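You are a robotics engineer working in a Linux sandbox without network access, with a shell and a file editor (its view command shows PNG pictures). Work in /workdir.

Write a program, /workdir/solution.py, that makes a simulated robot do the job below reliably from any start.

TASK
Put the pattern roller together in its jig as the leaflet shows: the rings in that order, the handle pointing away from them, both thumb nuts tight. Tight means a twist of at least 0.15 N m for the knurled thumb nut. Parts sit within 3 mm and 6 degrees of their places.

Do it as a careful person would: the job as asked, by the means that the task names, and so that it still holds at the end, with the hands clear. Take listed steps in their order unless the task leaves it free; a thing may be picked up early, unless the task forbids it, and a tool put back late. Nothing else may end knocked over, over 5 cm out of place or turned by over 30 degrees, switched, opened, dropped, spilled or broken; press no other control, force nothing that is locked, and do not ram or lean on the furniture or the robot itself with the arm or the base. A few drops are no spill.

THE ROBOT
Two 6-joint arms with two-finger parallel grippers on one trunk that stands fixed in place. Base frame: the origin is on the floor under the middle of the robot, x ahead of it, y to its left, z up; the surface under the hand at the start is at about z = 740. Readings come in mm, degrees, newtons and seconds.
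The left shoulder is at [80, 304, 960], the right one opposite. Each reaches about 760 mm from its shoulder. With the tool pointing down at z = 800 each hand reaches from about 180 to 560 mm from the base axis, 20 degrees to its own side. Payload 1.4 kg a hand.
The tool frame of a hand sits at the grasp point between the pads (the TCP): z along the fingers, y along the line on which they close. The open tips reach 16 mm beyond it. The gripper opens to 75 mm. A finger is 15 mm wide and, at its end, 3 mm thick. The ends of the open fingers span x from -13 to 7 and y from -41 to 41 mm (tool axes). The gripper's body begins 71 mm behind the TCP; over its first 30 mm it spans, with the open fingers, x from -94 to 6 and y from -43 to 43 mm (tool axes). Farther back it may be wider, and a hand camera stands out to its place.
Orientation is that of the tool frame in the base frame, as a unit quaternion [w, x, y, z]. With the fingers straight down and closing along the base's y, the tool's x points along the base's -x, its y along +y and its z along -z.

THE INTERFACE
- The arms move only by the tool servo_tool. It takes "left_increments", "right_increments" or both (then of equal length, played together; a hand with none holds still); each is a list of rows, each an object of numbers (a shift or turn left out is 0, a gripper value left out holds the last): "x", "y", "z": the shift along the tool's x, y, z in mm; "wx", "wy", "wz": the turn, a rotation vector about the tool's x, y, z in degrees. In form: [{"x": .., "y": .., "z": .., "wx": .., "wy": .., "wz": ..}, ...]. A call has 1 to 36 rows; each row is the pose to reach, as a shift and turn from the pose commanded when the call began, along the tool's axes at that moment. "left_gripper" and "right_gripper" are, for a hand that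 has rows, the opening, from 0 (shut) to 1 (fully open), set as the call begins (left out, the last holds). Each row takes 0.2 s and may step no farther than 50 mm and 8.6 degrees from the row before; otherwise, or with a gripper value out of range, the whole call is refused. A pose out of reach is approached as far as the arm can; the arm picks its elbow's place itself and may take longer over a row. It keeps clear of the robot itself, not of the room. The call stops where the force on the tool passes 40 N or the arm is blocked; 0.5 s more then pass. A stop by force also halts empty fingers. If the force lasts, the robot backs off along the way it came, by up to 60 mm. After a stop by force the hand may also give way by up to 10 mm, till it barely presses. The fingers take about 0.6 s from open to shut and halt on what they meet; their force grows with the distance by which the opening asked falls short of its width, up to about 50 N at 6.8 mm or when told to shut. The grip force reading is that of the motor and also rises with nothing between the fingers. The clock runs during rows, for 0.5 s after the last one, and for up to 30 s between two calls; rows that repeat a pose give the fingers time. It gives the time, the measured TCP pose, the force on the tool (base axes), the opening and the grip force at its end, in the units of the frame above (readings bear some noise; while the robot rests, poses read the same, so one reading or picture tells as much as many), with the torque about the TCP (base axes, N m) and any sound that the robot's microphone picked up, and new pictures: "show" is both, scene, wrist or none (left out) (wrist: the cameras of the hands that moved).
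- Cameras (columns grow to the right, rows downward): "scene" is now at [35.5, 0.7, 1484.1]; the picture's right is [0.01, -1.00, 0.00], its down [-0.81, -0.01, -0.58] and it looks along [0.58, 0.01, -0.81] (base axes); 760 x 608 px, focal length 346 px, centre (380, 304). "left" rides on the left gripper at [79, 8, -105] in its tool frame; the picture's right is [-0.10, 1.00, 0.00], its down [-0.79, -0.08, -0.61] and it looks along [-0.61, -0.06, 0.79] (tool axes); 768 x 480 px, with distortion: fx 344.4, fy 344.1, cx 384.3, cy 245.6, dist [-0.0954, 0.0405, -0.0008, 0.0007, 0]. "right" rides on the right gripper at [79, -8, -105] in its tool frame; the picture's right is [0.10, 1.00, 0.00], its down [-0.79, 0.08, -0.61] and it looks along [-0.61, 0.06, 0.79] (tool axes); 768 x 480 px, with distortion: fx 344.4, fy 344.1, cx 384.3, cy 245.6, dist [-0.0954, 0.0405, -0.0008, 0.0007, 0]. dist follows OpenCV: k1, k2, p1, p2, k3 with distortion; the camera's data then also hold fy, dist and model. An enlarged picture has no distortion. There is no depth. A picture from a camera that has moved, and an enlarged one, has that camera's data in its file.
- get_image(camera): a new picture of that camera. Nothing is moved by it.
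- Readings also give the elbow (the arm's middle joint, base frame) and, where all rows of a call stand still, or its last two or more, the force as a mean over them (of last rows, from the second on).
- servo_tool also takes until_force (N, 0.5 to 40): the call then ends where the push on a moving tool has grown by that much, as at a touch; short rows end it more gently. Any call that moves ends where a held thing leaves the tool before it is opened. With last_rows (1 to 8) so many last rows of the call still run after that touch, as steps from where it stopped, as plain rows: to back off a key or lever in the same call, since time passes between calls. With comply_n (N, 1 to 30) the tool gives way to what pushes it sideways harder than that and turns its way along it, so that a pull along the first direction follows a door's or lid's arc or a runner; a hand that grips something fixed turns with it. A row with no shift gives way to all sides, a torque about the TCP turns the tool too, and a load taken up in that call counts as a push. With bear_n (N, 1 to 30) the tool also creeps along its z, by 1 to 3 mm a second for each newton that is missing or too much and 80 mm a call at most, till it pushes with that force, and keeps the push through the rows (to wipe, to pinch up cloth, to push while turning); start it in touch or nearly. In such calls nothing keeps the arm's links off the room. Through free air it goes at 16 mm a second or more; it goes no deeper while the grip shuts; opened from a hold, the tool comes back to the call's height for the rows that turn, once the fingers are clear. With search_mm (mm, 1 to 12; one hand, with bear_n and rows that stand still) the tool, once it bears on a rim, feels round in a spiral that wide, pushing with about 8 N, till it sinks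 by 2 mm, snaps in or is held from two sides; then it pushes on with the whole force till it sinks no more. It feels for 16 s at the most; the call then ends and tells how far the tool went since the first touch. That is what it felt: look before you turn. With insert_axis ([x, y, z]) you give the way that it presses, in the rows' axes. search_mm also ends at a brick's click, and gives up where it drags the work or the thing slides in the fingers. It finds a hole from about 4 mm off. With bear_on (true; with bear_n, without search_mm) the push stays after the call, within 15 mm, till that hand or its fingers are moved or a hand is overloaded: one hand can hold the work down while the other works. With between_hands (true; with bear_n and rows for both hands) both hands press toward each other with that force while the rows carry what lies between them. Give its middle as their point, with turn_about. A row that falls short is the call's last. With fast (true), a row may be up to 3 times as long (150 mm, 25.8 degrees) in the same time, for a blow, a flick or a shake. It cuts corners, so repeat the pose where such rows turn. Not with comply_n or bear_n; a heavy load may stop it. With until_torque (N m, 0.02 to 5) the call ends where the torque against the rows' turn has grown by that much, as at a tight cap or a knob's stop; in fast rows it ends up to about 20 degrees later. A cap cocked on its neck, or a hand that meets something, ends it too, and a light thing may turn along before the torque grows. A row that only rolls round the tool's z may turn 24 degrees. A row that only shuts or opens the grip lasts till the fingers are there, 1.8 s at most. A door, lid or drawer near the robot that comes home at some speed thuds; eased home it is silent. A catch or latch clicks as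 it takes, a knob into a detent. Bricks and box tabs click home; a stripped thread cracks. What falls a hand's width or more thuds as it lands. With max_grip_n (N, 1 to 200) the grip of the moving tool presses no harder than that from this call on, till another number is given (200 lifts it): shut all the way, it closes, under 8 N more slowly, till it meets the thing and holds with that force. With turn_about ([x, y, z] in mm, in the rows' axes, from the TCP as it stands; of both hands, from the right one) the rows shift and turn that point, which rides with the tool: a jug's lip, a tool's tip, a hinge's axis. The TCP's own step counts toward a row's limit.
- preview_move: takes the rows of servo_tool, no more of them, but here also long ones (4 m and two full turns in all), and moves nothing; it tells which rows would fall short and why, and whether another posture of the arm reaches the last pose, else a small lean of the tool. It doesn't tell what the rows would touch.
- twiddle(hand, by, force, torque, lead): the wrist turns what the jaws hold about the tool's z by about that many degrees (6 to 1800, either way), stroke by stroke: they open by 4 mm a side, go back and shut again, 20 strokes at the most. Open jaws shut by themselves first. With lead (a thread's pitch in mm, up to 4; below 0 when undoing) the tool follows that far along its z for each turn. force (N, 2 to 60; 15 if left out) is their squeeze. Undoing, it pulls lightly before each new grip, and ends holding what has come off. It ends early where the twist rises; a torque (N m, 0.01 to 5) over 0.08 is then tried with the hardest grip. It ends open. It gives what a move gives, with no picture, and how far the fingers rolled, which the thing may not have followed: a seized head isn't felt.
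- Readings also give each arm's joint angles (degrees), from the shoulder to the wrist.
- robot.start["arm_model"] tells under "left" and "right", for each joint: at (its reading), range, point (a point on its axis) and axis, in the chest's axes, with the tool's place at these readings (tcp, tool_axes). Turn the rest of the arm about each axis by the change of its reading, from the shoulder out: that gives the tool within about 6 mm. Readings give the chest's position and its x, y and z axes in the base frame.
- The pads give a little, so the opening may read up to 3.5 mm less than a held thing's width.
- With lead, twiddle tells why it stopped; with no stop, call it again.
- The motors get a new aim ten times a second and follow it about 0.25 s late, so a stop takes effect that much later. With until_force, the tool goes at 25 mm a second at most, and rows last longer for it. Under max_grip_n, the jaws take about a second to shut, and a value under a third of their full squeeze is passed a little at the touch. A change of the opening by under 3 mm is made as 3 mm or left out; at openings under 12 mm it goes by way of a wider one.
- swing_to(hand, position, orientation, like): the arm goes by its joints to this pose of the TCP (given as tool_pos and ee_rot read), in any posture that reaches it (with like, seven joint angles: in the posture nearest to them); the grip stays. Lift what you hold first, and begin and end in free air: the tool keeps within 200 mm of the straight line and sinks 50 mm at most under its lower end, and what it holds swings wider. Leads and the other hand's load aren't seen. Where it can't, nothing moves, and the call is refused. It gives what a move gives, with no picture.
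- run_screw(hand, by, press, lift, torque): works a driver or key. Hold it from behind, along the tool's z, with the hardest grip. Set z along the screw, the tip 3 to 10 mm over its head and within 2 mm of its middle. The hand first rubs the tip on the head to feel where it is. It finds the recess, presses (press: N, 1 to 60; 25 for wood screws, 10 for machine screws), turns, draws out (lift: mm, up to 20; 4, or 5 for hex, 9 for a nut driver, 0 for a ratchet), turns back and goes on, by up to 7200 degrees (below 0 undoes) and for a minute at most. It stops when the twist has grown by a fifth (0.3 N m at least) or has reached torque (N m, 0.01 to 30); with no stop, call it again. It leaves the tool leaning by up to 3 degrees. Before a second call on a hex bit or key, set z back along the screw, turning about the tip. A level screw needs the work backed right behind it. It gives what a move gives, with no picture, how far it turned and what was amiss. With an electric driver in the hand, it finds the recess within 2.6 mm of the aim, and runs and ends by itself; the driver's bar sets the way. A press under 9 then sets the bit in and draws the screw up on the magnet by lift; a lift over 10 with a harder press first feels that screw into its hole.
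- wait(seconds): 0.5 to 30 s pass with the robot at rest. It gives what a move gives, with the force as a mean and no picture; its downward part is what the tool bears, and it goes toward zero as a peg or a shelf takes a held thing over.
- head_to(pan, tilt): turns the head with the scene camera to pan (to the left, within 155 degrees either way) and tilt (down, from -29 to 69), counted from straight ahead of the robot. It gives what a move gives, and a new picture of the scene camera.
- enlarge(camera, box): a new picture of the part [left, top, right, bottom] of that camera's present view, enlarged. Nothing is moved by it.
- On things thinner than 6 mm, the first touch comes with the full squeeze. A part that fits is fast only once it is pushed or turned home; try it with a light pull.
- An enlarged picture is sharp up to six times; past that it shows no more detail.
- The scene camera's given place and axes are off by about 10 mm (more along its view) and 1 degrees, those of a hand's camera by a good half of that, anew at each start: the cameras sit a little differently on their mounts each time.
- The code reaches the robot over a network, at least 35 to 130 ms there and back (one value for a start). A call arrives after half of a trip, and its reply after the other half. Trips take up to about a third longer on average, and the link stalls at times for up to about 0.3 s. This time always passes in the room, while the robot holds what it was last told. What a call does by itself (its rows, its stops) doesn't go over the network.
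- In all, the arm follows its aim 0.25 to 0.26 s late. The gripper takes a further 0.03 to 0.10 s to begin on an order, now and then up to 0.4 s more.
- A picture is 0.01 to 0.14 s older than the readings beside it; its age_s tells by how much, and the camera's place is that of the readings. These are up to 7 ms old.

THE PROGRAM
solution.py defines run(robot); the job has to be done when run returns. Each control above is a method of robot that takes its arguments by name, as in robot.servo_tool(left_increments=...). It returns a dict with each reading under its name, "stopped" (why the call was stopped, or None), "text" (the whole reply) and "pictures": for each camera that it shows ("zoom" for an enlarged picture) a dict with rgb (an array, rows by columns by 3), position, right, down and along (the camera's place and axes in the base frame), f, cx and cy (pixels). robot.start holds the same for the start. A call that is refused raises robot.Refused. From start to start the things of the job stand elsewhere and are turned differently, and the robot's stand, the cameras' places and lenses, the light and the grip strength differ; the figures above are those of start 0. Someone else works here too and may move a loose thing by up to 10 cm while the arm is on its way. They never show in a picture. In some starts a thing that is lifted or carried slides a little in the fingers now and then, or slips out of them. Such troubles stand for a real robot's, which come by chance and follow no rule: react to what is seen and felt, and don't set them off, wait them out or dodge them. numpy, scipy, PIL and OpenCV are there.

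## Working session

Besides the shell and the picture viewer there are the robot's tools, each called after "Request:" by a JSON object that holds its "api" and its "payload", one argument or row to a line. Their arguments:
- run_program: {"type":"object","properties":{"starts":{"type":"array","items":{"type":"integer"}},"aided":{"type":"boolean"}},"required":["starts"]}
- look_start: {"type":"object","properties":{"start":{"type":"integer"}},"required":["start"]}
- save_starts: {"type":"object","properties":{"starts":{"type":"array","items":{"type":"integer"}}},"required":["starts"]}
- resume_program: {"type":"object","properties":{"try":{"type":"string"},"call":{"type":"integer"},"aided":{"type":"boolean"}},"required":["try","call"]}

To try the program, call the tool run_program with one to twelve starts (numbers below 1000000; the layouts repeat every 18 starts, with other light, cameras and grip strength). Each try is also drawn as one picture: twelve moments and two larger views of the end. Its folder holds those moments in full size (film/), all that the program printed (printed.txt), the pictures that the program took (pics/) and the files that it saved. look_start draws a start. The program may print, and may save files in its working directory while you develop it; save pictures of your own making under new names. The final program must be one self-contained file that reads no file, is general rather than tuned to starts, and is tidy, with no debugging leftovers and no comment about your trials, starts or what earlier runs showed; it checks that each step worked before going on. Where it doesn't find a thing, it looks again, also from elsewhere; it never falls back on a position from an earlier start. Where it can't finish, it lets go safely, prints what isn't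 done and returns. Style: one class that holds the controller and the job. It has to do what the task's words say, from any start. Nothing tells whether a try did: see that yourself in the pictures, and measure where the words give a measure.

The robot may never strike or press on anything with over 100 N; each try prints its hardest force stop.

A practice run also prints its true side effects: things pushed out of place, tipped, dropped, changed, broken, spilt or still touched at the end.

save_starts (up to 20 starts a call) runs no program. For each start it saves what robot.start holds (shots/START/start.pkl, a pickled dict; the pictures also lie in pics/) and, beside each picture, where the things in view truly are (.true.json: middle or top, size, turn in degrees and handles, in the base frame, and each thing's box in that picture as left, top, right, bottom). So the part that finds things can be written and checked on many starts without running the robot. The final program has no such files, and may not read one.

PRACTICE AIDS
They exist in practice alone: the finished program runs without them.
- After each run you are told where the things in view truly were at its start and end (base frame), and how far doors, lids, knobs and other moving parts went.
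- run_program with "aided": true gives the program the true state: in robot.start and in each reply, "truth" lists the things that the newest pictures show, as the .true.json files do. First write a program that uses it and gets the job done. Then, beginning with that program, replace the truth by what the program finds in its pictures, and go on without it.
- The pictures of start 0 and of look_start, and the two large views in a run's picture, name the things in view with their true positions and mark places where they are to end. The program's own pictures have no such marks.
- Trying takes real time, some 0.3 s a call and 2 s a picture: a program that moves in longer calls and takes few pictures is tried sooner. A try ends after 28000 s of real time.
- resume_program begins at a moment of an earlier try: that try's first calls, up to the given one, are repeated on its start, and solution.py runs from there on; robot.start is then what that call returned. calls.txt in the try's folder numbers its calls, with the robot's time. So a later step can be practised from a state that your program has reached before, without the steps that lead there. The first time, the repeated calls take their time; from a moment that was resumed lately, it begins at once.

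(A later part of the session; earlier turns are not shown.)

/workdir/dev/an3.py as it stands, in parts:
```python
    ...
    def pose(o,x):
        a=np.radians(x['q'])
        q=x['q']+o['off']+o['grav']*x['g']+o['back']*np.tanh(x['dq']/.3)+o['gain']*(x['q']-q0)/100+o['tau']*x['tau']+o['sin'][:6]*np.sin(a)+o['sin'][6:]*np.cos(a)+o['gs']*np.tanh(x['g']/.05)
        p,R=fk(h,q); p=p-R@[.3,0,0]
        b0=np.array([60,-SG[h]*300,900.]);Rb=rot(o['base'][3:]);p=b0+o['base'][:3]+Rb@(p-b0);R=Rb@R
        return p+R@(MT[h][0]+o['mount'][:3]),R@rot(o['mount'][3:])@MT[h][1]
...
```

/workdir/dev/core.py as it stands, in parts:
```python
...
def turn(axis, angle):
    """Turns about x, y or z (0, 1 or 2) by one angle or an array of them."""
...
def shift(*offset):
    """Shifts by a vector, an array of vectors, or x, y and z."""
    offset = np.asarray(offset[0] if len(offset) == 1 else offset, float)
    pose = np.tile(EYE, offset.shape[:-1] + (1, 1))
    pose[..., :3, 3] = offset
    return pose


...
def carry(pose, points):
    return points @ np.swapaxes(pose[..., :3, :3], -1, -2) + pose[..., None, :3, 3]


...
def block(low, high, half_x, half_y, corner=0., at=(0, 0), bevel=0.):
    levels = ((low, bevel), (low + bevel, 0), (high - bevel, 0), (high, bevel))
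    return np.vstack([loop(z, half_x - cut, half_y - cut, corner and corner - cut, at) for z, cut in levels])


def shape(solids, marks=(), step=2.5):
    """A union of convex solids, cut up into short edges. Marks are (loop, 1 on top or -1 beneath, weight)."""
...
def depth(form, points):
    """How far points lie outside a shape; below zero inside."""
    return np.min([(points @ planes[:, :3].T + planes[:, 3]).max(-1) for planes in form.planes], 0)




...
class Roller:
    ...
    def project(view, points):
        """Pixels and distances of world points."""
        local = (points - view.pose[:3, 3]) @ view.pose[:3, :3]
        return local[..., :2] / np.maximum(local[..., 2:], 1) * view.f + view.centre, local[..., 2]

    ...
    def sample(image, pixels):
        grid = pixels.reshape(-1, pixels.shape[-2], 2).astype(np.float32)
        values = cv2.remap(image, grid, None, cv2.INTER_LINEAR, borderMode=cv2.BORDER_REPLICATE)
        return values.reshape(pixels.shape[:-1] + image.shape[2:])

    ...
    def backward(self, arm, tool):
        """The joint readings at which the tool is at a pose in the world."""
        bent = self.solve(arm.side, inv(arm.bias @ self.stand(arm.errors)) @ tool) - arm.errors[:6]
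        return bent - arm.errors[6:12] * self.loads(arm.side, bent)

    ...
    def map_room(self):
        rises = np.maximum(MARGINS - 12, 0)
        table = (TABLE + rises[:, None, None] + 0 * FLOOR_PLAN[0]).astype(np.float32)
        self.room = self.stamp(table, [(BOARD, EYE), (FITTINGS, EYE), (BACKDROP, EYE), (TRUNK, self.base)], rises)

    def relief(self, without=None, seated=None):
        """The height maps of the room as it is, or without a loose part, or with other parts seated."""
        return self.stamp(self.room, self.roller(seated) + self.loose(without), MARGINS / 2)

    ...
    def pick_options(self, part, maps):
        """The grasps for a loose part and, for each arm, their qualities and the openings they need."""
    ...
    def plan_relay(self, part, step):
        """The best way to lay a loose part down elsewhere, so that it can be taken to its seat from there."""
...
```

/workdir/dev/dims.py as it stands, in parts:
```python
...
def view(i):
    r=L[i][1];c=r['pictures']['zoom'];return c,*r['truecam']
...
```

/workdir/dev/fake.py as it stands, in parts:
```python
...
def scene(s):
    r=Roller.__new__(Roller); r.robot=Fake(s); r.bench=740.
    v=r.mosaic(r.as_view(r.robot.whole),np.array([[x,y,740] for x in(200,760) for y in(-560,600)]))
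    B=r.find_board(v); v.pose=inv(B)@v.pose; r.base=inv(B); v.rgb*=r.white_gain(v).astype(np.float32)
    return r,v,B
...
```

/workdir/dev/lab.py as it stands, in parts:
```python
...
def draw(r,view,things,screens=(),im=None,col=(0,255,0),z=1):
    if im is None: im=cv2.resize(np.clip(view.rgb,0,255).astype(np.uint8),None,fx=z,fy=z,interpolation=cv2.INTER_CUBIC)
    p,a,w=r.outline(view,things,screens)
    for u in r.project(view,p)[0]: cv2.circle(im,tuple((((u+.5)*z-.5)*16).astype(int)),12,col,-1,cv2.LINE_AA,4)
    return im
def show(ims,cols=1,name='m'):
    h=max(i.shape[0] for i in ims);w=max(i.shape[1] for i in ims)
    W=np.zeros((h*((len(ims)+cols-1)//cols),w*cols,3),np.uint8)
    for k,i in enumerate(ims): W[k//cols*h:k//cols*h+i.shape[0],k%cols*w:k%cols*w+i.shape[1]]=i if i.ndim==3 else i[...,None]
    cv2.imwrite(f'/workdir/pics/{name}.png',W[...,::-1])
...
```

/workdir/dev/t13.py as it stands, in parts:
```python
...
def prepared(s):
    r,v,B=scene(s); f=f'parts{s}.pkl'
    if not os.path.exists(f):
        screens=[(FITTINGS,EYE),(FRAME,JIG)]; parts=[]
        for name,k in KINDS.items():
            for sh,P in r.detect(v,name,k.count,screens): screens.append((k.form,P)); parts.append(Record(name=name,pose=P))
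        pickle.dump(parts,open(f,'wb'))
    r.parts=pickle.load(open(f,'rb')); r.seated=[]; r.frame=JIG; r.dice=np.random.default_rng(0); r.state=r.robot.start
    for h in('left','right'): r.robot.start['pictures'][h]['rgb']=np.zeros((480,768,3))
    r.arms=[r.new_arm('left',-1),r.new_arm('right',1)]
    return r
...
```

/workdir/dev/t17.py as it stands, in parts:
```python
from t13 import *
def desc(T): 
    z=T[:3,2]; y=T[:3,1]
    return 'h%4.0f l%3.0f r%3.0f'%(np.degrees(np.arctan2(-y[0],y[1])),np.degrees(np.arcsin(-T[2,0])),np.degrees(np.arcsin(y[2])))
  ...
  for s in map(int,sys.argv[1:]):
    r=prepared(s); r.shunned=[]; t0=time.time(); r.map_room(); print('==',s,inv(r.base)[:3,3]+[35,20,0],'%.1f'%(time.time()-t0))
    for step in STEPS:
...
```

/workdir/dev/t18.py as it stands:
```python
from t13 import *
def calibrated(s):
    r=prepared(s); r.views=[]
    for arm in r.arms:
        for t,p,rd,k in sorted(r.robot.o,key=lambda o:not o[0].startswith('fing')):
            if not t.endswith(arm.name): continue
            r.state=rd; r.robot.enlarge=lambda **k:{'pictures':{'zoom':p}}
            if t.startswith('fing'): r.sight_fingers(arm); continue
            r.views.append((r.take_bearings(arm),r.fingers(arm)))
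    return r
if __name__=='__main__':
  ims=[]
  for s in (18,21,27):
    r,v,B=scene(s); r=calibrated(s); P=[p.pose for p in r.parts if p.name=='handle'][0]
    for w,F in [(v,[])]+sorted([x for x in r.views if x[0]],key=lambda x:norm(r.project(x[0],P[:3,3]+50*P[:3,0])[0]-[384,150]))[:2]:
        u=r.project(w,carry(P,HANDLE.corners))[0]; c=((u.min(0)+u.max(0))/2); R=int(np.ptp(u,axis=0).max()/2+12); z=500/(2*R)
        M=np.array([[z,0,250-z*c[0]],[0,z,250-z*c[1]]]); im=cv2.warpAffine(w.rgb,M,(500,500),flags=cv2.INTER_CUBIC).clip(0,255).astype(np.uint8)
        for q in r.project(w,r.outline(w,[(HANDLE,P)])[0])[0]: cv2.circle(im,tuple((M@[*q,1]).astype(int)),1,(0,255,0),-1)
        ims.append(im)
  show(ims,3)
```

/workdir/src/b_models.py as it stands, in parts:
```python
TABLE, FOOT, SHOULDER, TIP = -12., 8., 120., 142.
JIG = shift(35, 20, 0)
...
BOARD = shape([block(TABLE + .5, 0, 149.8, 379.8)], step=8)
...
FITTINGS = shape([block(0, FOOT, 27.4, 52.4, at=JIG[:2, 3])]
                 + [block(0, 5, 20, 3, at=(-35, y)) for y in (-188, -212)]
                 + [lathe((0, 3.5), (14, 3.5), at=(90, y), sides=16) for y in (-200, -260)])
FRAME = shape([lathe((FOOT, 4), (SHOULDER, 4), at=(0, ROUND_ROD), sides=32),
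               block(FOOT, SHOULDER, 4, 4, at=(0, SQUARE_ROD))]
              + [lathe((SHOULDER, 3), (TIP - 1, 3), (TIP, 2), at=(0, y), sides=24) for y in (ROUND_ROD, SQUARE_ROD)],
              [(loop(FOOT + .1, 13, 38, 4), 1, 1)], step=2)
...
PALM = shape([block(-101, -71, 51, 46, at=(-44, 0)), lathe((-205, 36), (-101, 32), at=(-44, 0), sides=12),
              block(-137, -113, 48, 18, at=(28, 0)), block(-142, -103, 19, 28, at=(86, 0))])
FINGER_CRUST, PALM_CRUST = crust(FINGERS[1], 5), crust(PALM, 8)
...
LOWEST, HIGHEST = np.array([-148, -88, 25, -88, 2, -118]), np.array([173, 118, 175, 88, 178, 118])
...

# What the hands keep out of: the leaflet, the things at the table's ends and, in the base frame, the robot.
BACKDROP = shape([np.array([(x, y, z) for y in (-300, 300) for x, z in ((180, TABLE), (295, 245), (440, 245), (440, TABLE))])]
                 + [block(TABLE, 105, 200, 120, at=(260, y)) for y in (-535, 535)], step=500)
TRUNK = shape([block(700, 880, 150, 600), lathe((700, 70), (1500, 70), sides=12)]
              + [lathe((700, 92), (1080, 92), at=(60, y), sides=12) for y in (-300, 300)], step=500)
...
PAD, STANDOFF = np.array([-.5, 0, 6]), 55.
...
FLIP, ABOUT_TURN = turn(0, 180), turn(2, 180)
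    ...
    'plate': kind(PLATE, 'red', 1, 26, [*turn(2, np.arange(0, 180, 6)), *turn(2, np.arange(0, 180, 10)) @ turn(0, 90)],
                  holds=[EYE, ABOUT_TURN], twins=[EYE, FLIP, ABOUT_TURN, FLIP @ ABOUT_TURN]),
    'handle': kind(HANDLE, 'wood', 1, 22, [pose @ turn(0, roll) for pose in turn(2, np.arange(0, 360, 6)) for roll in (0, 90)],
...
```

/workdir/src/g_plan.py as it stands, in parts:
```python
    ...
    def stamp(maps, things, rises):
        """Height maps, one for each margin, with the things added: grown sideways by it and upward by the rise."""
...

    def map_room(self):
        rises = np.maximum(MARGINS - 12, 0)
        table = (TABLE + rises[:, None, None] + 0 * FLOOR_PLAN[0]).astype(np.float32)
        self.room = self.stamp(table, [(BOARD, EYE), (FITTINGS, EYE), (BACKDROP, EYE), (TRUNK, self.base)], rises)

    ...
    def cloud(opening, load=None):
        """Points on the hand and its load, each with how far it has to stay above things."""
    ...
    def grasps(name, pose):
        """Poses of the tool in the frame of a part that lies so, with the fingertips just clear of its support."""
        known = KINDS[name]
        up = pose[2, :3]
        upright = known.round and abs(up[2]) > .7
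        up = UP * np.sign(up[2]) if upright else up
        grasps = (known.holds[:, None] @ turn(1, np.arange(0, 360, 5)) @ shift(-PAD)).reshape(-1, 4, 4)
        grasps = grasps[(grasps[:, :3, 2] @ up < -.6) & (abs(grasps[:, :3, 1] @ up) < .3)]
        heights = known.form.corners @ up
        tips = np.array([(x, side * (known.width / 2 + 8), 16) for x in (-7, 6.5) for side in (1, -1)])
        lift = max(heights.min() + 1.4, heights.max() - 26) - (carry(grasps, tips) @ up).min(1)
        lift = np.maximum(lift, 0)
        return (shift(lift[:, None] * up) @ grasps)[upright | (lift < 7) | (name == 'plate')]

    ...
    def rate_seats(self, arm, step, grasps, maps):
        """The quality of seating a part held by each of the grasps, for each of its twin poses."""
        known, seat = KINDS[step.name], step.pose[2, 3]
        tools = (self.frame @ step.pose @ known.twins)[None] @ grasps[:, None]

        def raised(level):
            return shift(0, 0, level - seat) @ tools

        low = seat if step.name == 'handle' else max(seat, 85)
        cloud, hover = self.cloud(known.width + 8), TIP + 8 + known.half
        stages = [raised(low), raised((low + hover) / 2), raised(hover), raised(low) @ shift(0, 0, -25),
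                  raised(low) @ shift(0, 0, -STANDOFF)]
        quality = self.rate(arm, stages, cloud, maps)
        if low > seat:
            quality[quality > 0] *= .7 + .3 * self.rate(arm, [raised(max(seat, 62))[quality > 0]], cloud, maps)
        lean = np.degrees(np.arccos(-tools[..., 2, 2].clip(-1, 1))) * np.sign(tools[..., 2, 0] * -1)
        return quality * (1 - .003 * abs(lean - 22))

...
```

View /workdir/start0/pics/000_scene.png

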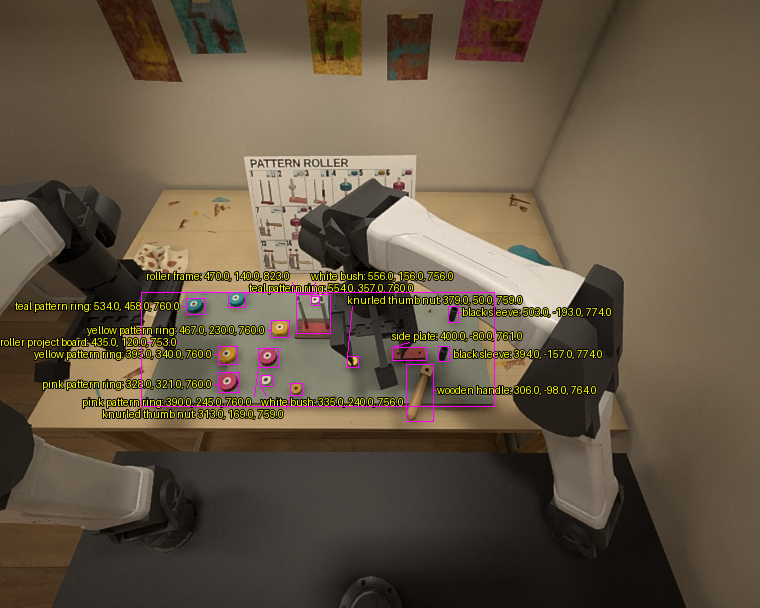

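```bash
cd /workdir; python - <<'E'
import re
p='src/b_models.py'; s=open(p).read()
s=s.replace("""              block(-137, -113, 48, 18, at=(28, 0)), block(-142, -103, 19, 28, at=(86, 0))])""",
"""              block(-137, -113, 48, 18, at=(28, 0)), carry(shift(79, 0, -105) @ turn(1, -37.5), block(-30, 0, 18, 27))])""")
s=s.replace("holds=[EYE, ABOUT_TURN], twins=[EYE, FLIP, ABOUT_TURN, FLIP @ ABOUT_TURN]),",
"""holds=[shift(x, 0, 0) @ way for x in (0, -12, 12, -24, 24) for way in (EYE, ABOUT_TURN)],
                  twins=[EYE, FLIP, ABOUT_TURN, FLIP @ ABOUT_TURN]),""")
open(p,'w').write(s)
p='src/g_plan.py'; s=open(p).read()
s=s.replace("grasps[:, :3, 2] @ up < -.6)","grasps[:, :3, 2] @ up < -.55)")
s=s.replace("""        low = seat if step.name == 'handle' else max(seat, 85)
""","""        low = seat + 1 if step.name in ('handle', 'plate') else max(seat + (7 if step.name == 'nut' else 3.5), 85)
""")
s=s.replace("        if low > seat:\n","        if seat < 75 < low:\n")
s=s.replace("raised(max(seat, 62))","raised(max(seat + 3.5, 62))")
s=s.replace("""        return quality * (1 - .003 * abs(lean - 22))""","""        return quality * (1 - .003 * abs(lean - 22)) * (1 - .002 * norm(carry(grasps, PAD[None])[..., :2], axis=-1))""")
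open(p,'w').write(s)
E
cd dev; sed -i 's/^from t13 import \*/from t18 import */; s/r=prepared(s); r.shunned/r=calibrated(s); [setattr(a,"bias",EYE) for a in r.arms]; r.shunned/' t17.py
(python t17.py 18 19 20 21 22 23 24 25 26 > /tmp/p1.txt 2>&1 &) ; python t17.py 27 28 29 30 31 32 33 34 35 > /tmp/p2.txt 2>&1; sleep 20; cat /tmp/p1.txt /tmp/p2.txt | awk '/==/{print;next} {for(i=1;i<=NF;i++) if($i ~ /\]$/){q=$(i+1);break}; if(q<0.5) print}'
```

```text
767 1398
== 18 [458.12 138.95 757.08] 0.2
== 19 [510.16  24.04 750.02] 0.1
nut         [ 182. -239.   -5.] 0.00 RELAY 0.00 1.0s
== 20 [467.16 -40.44 744.57] 0.2
nut         [ 52. -57.   7.] 0.00 RELAY 0.00 1.1s
== 21 [427.48 -58.34 745.03] 0.1
bush        [78. 23.  4.] 0.13 right 37 h  -0 l  5 r -0 -> h  30 l  5 r  0 0.51 RELAY 0.25 right [ 123. -287.    4.] 3.9s
== 22 [515.8  107.95 747.6 ] 0.2
bush        [114. -24.   4.] 0.00 RELAY 0.00 1.4s
nut         [  86. -115.    7.] 0.49 right 32 h  90 l 40 r -0 -> h  10 l 40 r  0 0.95 0.5s
== 23 [436.56  40.67 752.13] 0.2
== 24 [479.85 134.1  749.2 ] 0.2
== 25 [515.56 -12.22 749.97] 0.1
handle      [  36. -179.   12.] 0.01 right 30 h   5 l  5 r 15 -> h -90 l  5 r 15 0.08 RELAY 0.60 right [-115.  -45.   12.] 3.9s
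bush        [ 50. -78.   4.] 0.00 RELAY 0.00 1.2s
== 26 [482.06  50.85 748.84] 0.1
handle      [  17. -322.   12.] 0.29 right 37 h  58 l-24 r-15 -> h -90 l-24 r-15 0.36 RELAY 0.75 right [-39. 166.  12.] 1.3s
bush        [ 69. -58.   4.] 0.00 RELAY 0.21 right [  30. -319.    4.] 3.4s
== 27 [585.    90.07 750.67] 0.1
bush        [87.  7.  4.] 0.00 RELAY 0.00 1.0s
plate       [ -35. -200.    9.] 0.00 RELAY 0.00 0.8s
nut         [  27. -137.    7.] 0.04 right 39 h  71 l 45 r -0 -> h  40 l 45 r  0 0.04 RELAY 0.97 right [-120. -195.    7.] 1.2s
== 28 [489.12  92.98 753.91] 0.1
handle      [  53. -304.   12.] 0.00 RELAY 0.83 right [-27. -70.  12.] 1.1s
== 29 [520.41  42.31 747.74] 0.1
nut         [ 46. -63.   7.] 0.00 RELAY 0.00 1.1s
== 30 [515.68  54.85 738.11] 0.2
nut         [ 78. -42.   7.] 0.00 RELAY 0.00 1.1s
== 31 [469.67  96.32 735.24] 0.2
nut         [  71. -101.    7.] 0.10 right 32 h -70 l-30 r  0 -> h 160 l-30 r  0 0.57 RELAY 0.80 right [-120. -195.    7.] 1.3s
== 32 [422.26 102.86 765.38] 0.1
yellow ring [-155.  220.    6.] 0.17 left 55 h  -1 l-18 r -0 -> h  90 l-55 r  0 0.69 RELAY 0.00 3.5s
== 33 [529.42  83.91 738.15] 0.1
nut         [ 29. -80.   7.] 0.00 RELAY 0.00 1.1s
nut         [ 87. -42.   7.] 0.00 RELAY 0.00 0.9s
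== 34 [426.29 -65.33 739.49] 0.1
== 35 [473.11  21.39 761.35] 0.1
nut         [ 34. -61.   7.] 0.00 RELAY 0.00 1.2s
```

```bash
cd /workdir/dev; cat > t19.py <<'E'
from t18 import *
from t17 import desc
def best_pick(r,part,maps): return max(q.max() for _,q,_ in r.pick_options(part,maps)[1])
for s in map(int,sys.argv[1:]):
    r=calibrated(s); [setattr(a,"bias",EYE) for a in r.arms]; r.shunned=[]; r.map_room(); print('==',s,(inv(r.base)[:3,3]+[35,20,0]).round())
    for part in r.parts:
        last=[st for st in STEPS if st.name==part.name][-1]
        now=best_pick(r,part,r.relief(part)); later=best_pick(r,part,r.relief(part,STEPS[:last.index]))
        if later<.5 or now<.5:
            pl=r.plan_relay(part,last)
            print('  %-11s %s now %.2f later %.2f relay %.2f'%(part.name,part.pose[:3,3].round(),now,later,pl.quality),(pl.arm.name,desc(part.pose@pl.grasp),pl.spot[:3,3].round()) if pl.quality else '')
E
(python t19.py 18 19 20 21 22 23 24 25 26 > /tmp/p1.txt 2>&1 &) ; python t19.py 27 28 29 30 31 32 33 34 35 > /tmp/p2.txt 2>&1; sleep 10; cat /tmp/p1.txt /tmp/p2.txt
```

```text
== 18 [458. 139. 757.]
== 19 [510.  24. 750.]
  nut         [ 182. -239.   -5.] now 0.00 later 0.00 relay 0.00 
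== 20 [467. -40. 745.]
  nut         [ 52. -57.   7.] now 1.00 later 0.00 relay 0.89 ('right', 'h  70 l 40 r -0', array([-97., 291.,   7.]))
== 21 [427. -58. 745.]
  bush        [78. 23.  4.] now 0.25 later 0.25 relay 0.25 ('right', 'h  -0 l 10 r -0', array([-37.,   3.,   4.]))
== 22 [516. 108. 748.]
  bush        [114. -24.   4.] now 0.72 later 0.00 relay 0.72 ('left', 'h -80 l 40 r  0', array([-120., -195.,    4.]))
== 23 [437.  41. 752.]
== 24 [480. 134. 749.]
== 25 [516. -12. 750.]
  bush        [ 50. -78.   4.] now 1.00 later 0.00 relay 0.88 ('left', 'h -21 l 40 r  0', array([-97., 291.,   4.]))
== 26 [482.  51. 749.]
  bush        [ 69. -58.   4.] now 1.00 later 0.21 relay 0.82 ('right', 'h 110 l 30 r -0', array([-120., -195.,    4.]))
== 27 [585.  90. 751.]
  bush        [87.  7.  4.] now 0.00 later 0.00 relay 0.00 
== 28 [489.  93. 754.]
== 29 [520.  42. 748.]
  nut         [ 46. -63.   7.] now 1.00 later 0.00 relay 0.63 ('left', 'h  -0 l 35 r -0', array([-97., 291.,   7.]))
== 30 [516.  55. 738.]
  nut         [ 78. -42.   7.] now 0.90 later 0.00 relay 0.90 ('right', 'h  91 l 45 r -0', array([-57., -10.,   7.]))
== 31 [470.  96. 735.]
== 32 [422. 103. 765.]
  yellow ring [-155.  220.    6.] now 0.25 later 0.25 relay 0.00 
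== 33 [529.  84. 738.]
  nut         [ 29. -80.   7.] now 1.00 later 0.00 relay 0.84 ('right', 'h -21 l 20 r  0', array([ -99., -310.,    7.]))
  nut         [ 87. -42.   7.] now 0.90 later 0.00 relay 0.90 ('right', 'h  50 l 35 r -0', array([ -83., -267.,    7.]))
== 34 [426. -65. 739.]
== 35 [473.  21. 761.]
  nut         [ 34. -61.   7.] now 1.00 later 0.00 relay 0.99 ('right', 'h  80 l 40 r -0', array([-57., -10.,   7.]))
```

```bash
cd /workdir/dev; cat > t20.py <<'E'
from t18 import *
ims=[]
for s,pt in ((19,(182,-239,0)),(27,(87,7,4))):
    r,v,B=scene(s); u=r.project(v,np.array(pt,float))[0].astype(int); im=draw(r,v,[(BACKDROP,EYE)],col=(255,0,0))
    ims.append(im[max(0,u[1]-250):u[1]+200,u[0]-350:u[0]+350])
show(ims,2)
E
python t20.py
```

```text
(no output)
```

View /workdir/pics/m.png

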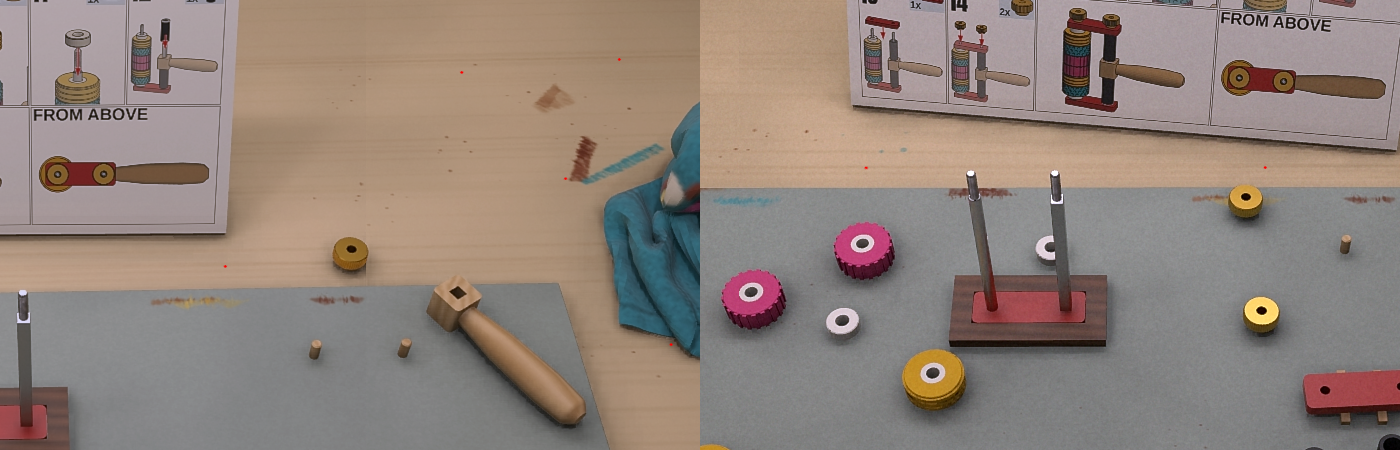

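```bash
cd /workdir/dev; cat > t21.py <<'E'
from t18 import *
ims=[]
for s in range(18,36):
    r,v,B=scene(s)
    x,y=np.mgrid[100:330:2,-600:600:2]; px=r.project(v,np.dstack([x,y,np.full(x.shape,TABLE)]))[0]; rgb=r.sample(v.rgb,px)
    L=np.log(rgb+8); warm=L[...,0]-L[...,1]; cold=L[...,2]-L[...,1]
    m=((warm-cold<.2)&(x>156)).astype(np.uint8); m=cv2.morphologyEx(cv2.morphologyEx(m,cv2.MORPH_CLOSE,np.ones((3,3))),cv2.MORPH_OPEN,np.ones((15,15)))
    k=(m>0)&(abs(y)<380); print(s,x[k].min(),y[k].min(),y[k].max())
    im=rgb.clip(0,255).astype(np.uint8); im[m>0,1]=255; ims.append(im[::-1,::-1])
show(ims,3)
E
python t21.py
```

```text
18 226 -232 190
19 214 -166 292
20 212 -184 274
21 184 -232 240
22 188 -288 146
23 214 -164 300
24 188 -256 216
25 174 -230 246
26 176 -192 274
27 202 -276 152
28 190 -266 184
29 202 -120 344
30 200 -262 168
31 192 -318 152
32 178 -146 322
33 180 -88 344
34 158 -204 322
35 158 -122 342
```

View /workdir/pics/m.png

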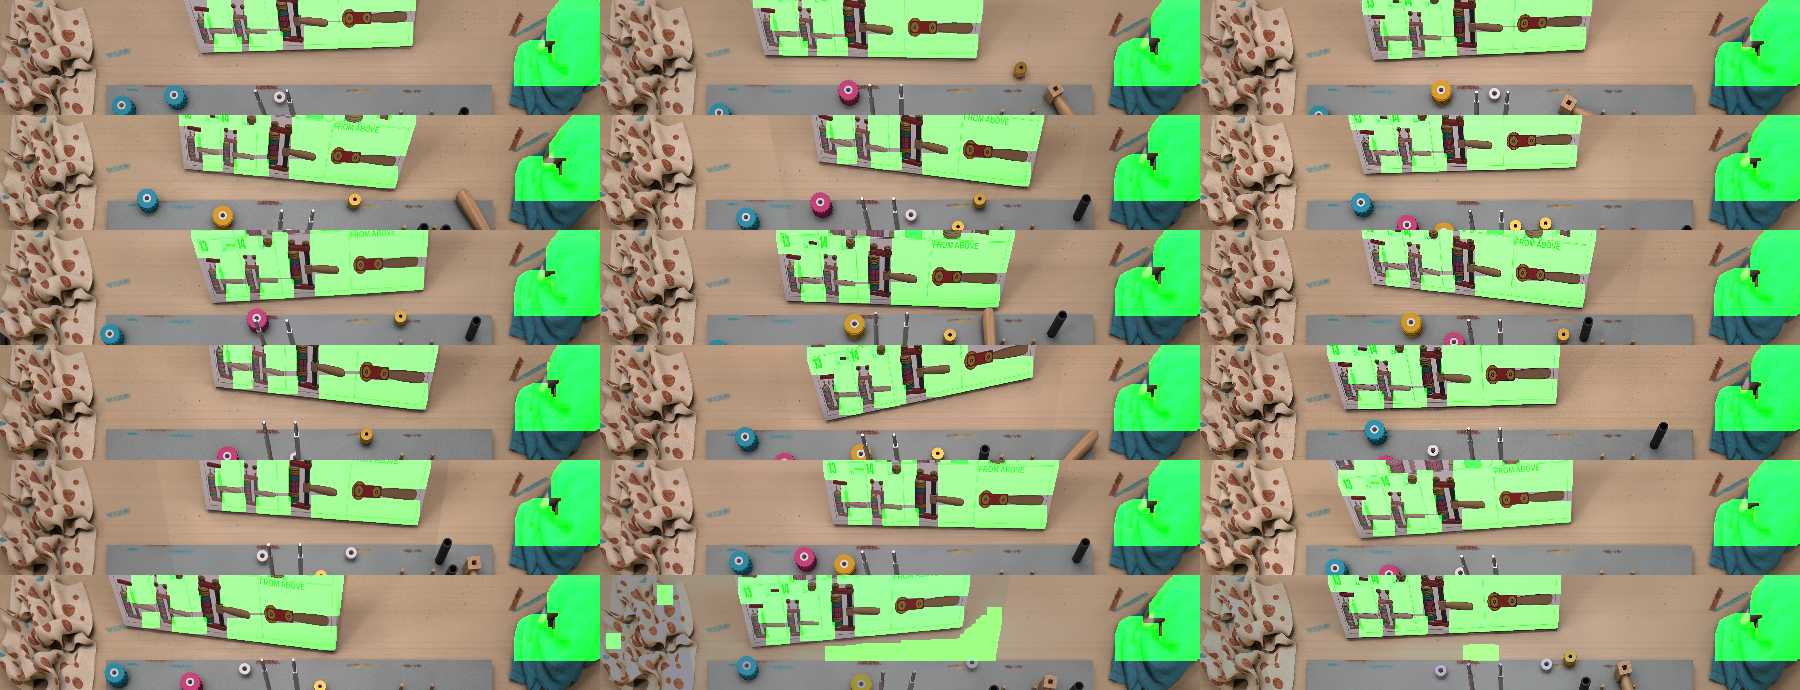

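```bash
cd /workdir; python - <<'E'
p='src/b_models.py'; s=open(p).read()
a=s.index("# What the hands keep out of"); b=s.index("TRUNK =")
s=s[:a]+"""# What the hands keep out of: the things at the table's ends and, in the base frame, the robot.
CLUTTER = shape([block(TABLE, 105, 200, 120, at=(260, y)) for y in (-535, 535)], step=500)
"""+s[b:]
open(p,'w').write(s)
p='src/d_scene.py'; s=open(p).read()
s=s.rstrip('\n')+'''

    def find_leaflet(self, view):
        """A shape around the leaflet, which leans behind the board and is paler than the table."""
        x, y = np.mgrid[158:330:2, -400:400:2]
        plan = np.log(self.sample(view.rgb, self.project(view, np.dstack([x, y, np.full(x.shape, TABLE)]))[0]) + 8)
        pale = cv2.morphologyEx(np.uint8(plan[..., 0] - plan[..., 2] < .13), cv2.MORPH_CLOSE, np.ones((7, 7)))
        _, labels = cv2.connectedComponents(cv2.morphologyEx(pale, cv2.MORPH_OPEN, np.ones((15, 15))))
        sheet = (labels > 0) & (labels == np.bincount(labels[-1], labels[-1] > 0).argmax())
        foot = np.vstack([np.c_[x[sheet] - 4, y[sheet]], (330, -300), (330, 300), (440, -300), (440, 300)])
        foot = np.c_[foot[ConvexHull(foot).vertices], np.full(len(ConvexHull(foot).vertices), TABLE)]
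        return shape([np.vstack([foot, foot + (110, 0, 257)])], step=500)
'''
open(p,'w').write(s)
p='src/g_plan.py'; s=open(p).read()
s=s.replace("def map_room(self):","def map_room(self, leaflet):").replace("""self.room = self.stamp(table, [(BOARD, EYE), (FITTINGS, EYE), (BACKDROP, EYE), (TRUNK, self.base)], rises)""",
"""things = [(form, EYE) for form in (BOARD, FITTINGS, CLUTTER, leaflet)]
        self.room = self.stamp(table, things + [(TRUNK, self.base)], rises)""")
open(p,'w').write(s)
E
cd dev; sed -i 's/r.parts=pickle.load/r.leaflet=r.find_leaflet(v); r.parts=pickle.load/' t13.py; sed -i 's/r.map_room()/r.map_room(r.leaflet)/' t17.py t19.py
cat > t21.py <<'E'
from t18 import *
ims=[]
for s in range(18,36):
    r,v,B=scene(s)
    x,y=np.mgrid[100:330:2,-600:600:2]; px=r.project(v,np.dstack([x,y,np.full(x.shape,TABLE)]))[0]; rgb=r.sample(v.rgb,px)
    m=depth(r.find_leaflet(v),np.dstack([x,y,0*x+TABLE+1]))<0
    im=rgb.clip(0,255).astype(np.uint8); im[m>0,1]=255; ims.append(im[::-1,::-1])
show(ims,3)
E
python t21.py
cat > t22.py <<'E'
from t18 import *
from t17 import desc
r=calibrated(27); [setattr(a,"bias",EYE) for a in r.arms]; r.shunned=[]; r.map_room(r.leaflet)
part=[p for p in r.parts if p.name=='bush' and p.pose[0,3]>80][0]; G=r.grasps('bush',part.pose); T=part.pose@G
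for arm in r.arms:
    q=r.backward(arm,T); sp=np.minimum(q-LOWEST,HIGHEST-q).min(1); ok=np.flatnonzero(sp>0); print(arm.name,len(ok),len(T))
    cl=r.cloud(30); out=[]
    for k in ok:
        P=carry(T[k],cl[:,:3]); d=depth(FRAME,carry(inv(JIG),P)); out.append((d.min(),(d<1).sum(),k,cl[d.argmin(),:3]))
    for d,n,k,w in sorted(out,key=lambda o:(o[1],-o[0]))[:12]: print('  %.1f'%d,n,desc(T[k]),q[k].round(),w.round())
E
python t22.py
```

```text
left 48 828
  -2.0 5 h  20 l 40 r -0 [ 27.  78.  32.  44. 119.  42.] [ -20.    5. -100.]
  -1.8 6 h -60 l 40 r  0 [ 17.  76.  37.  40.  65. -34.] [ -11.  -28. -100.]
  -2.2 6 h  20 l 50 r -0 [ 29.  69.  56.  21. 126.  39.] [-11.   5. -71.]
  -2.3 6 h  20 l 55 r -0 [ 30.  67.  63.  11. 130.  37.] [-20.   5. -71.]
  -2.2 7 h  20 l 45 r -0 [ 28.  72.  46.  32. 123.  40.] [ -3.   5. -71.]
  -1.4 8 h -60 l 45 r  0 [ 16.  71.  50.  28.  62. -32.] [  4. -28. -71.]
  -4.0 12 h   0 l 35 r -0 [ 24.  74.  38.  39. 105.  22.] [ -11.  -11. -100.]
  -2.2 13 h -70 l 55 r  0 [ 13.  72.  52.  23.  47. -40.] [-20. -35. -71.]
  -2.5 13 h  10 l 35 r -0 [ 25.  80.  26.  48. 110.  32.] [ -11.   -4. -100.]
  -3.1 14 h -70 l 50 r  0 [ 14.  74.  44.  33.  51. -42.] [ -44.  -35. -100.]
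  -1.8 15 h -60 l 50 r  0 [ 15.  68.  59.  18.  58. -31.] [ -35.  -28. -100.]
  -2.6 15 h -70 l 45 r  0 [ 15.  79.  31.  44.  56. -43.] [ -3. -35. -71.]
right 18 828
  -2.2 6 h  20 l 50 r -0 [ 36.  73.  48.   8. 101.  19.] [-11.   5. -71.]
  -2.3 6 h  20 l 55 r -0 [ 36.  70.  58.  -4. 102.  18.] [-20.   5. -71.]
  -2.2 7 h  20 l 45 r -0 [ 36.  80.  31.  23. 100.  20.] [ -3.   5. -71.]
  -2.0 14 h  40 l 45 r -0 [33. 78. 35. 20. 84.  3.] [-11.  23. -71.]
  -2.1 14 h  40 l 50 r -0 [32. 72. 51.  5. 83.  3.] [  5.  23. -51.]
  -1.9 16 h  40 l 55 r -0 [32. 69. 60. -7. 83.  4.] [  5.  23. -47.]
  -3.7 18 h  50 l 50 r -0 [31. 74. 47.  9. 74. -4.] [-26.  33. -71.]
  -3.6 19 h  50 l 55 r -0 [30. 71. 57. -3. 73. -3.] [-37.  33. -71.]
  -2.5 20 h  70 l 55 r -0 [ 27.  80.  36.  15.  55. -20.] [-47.  44. -62.]
  -3.6 20 h  50 l 45 r -0 [31. 81. 29. 25. 76. -5.] [-17.  33. -71.]
  -2.4 21 h  10 l 50 r -0 [ 38.  76.  41.  14. 110.  27.] [-11.  -4. -71.]
  -2.5 21 h  10 l 55 r -0 [ 38.  72.  52.   2. 112.  26.] [-20.  -4. -71.]
```

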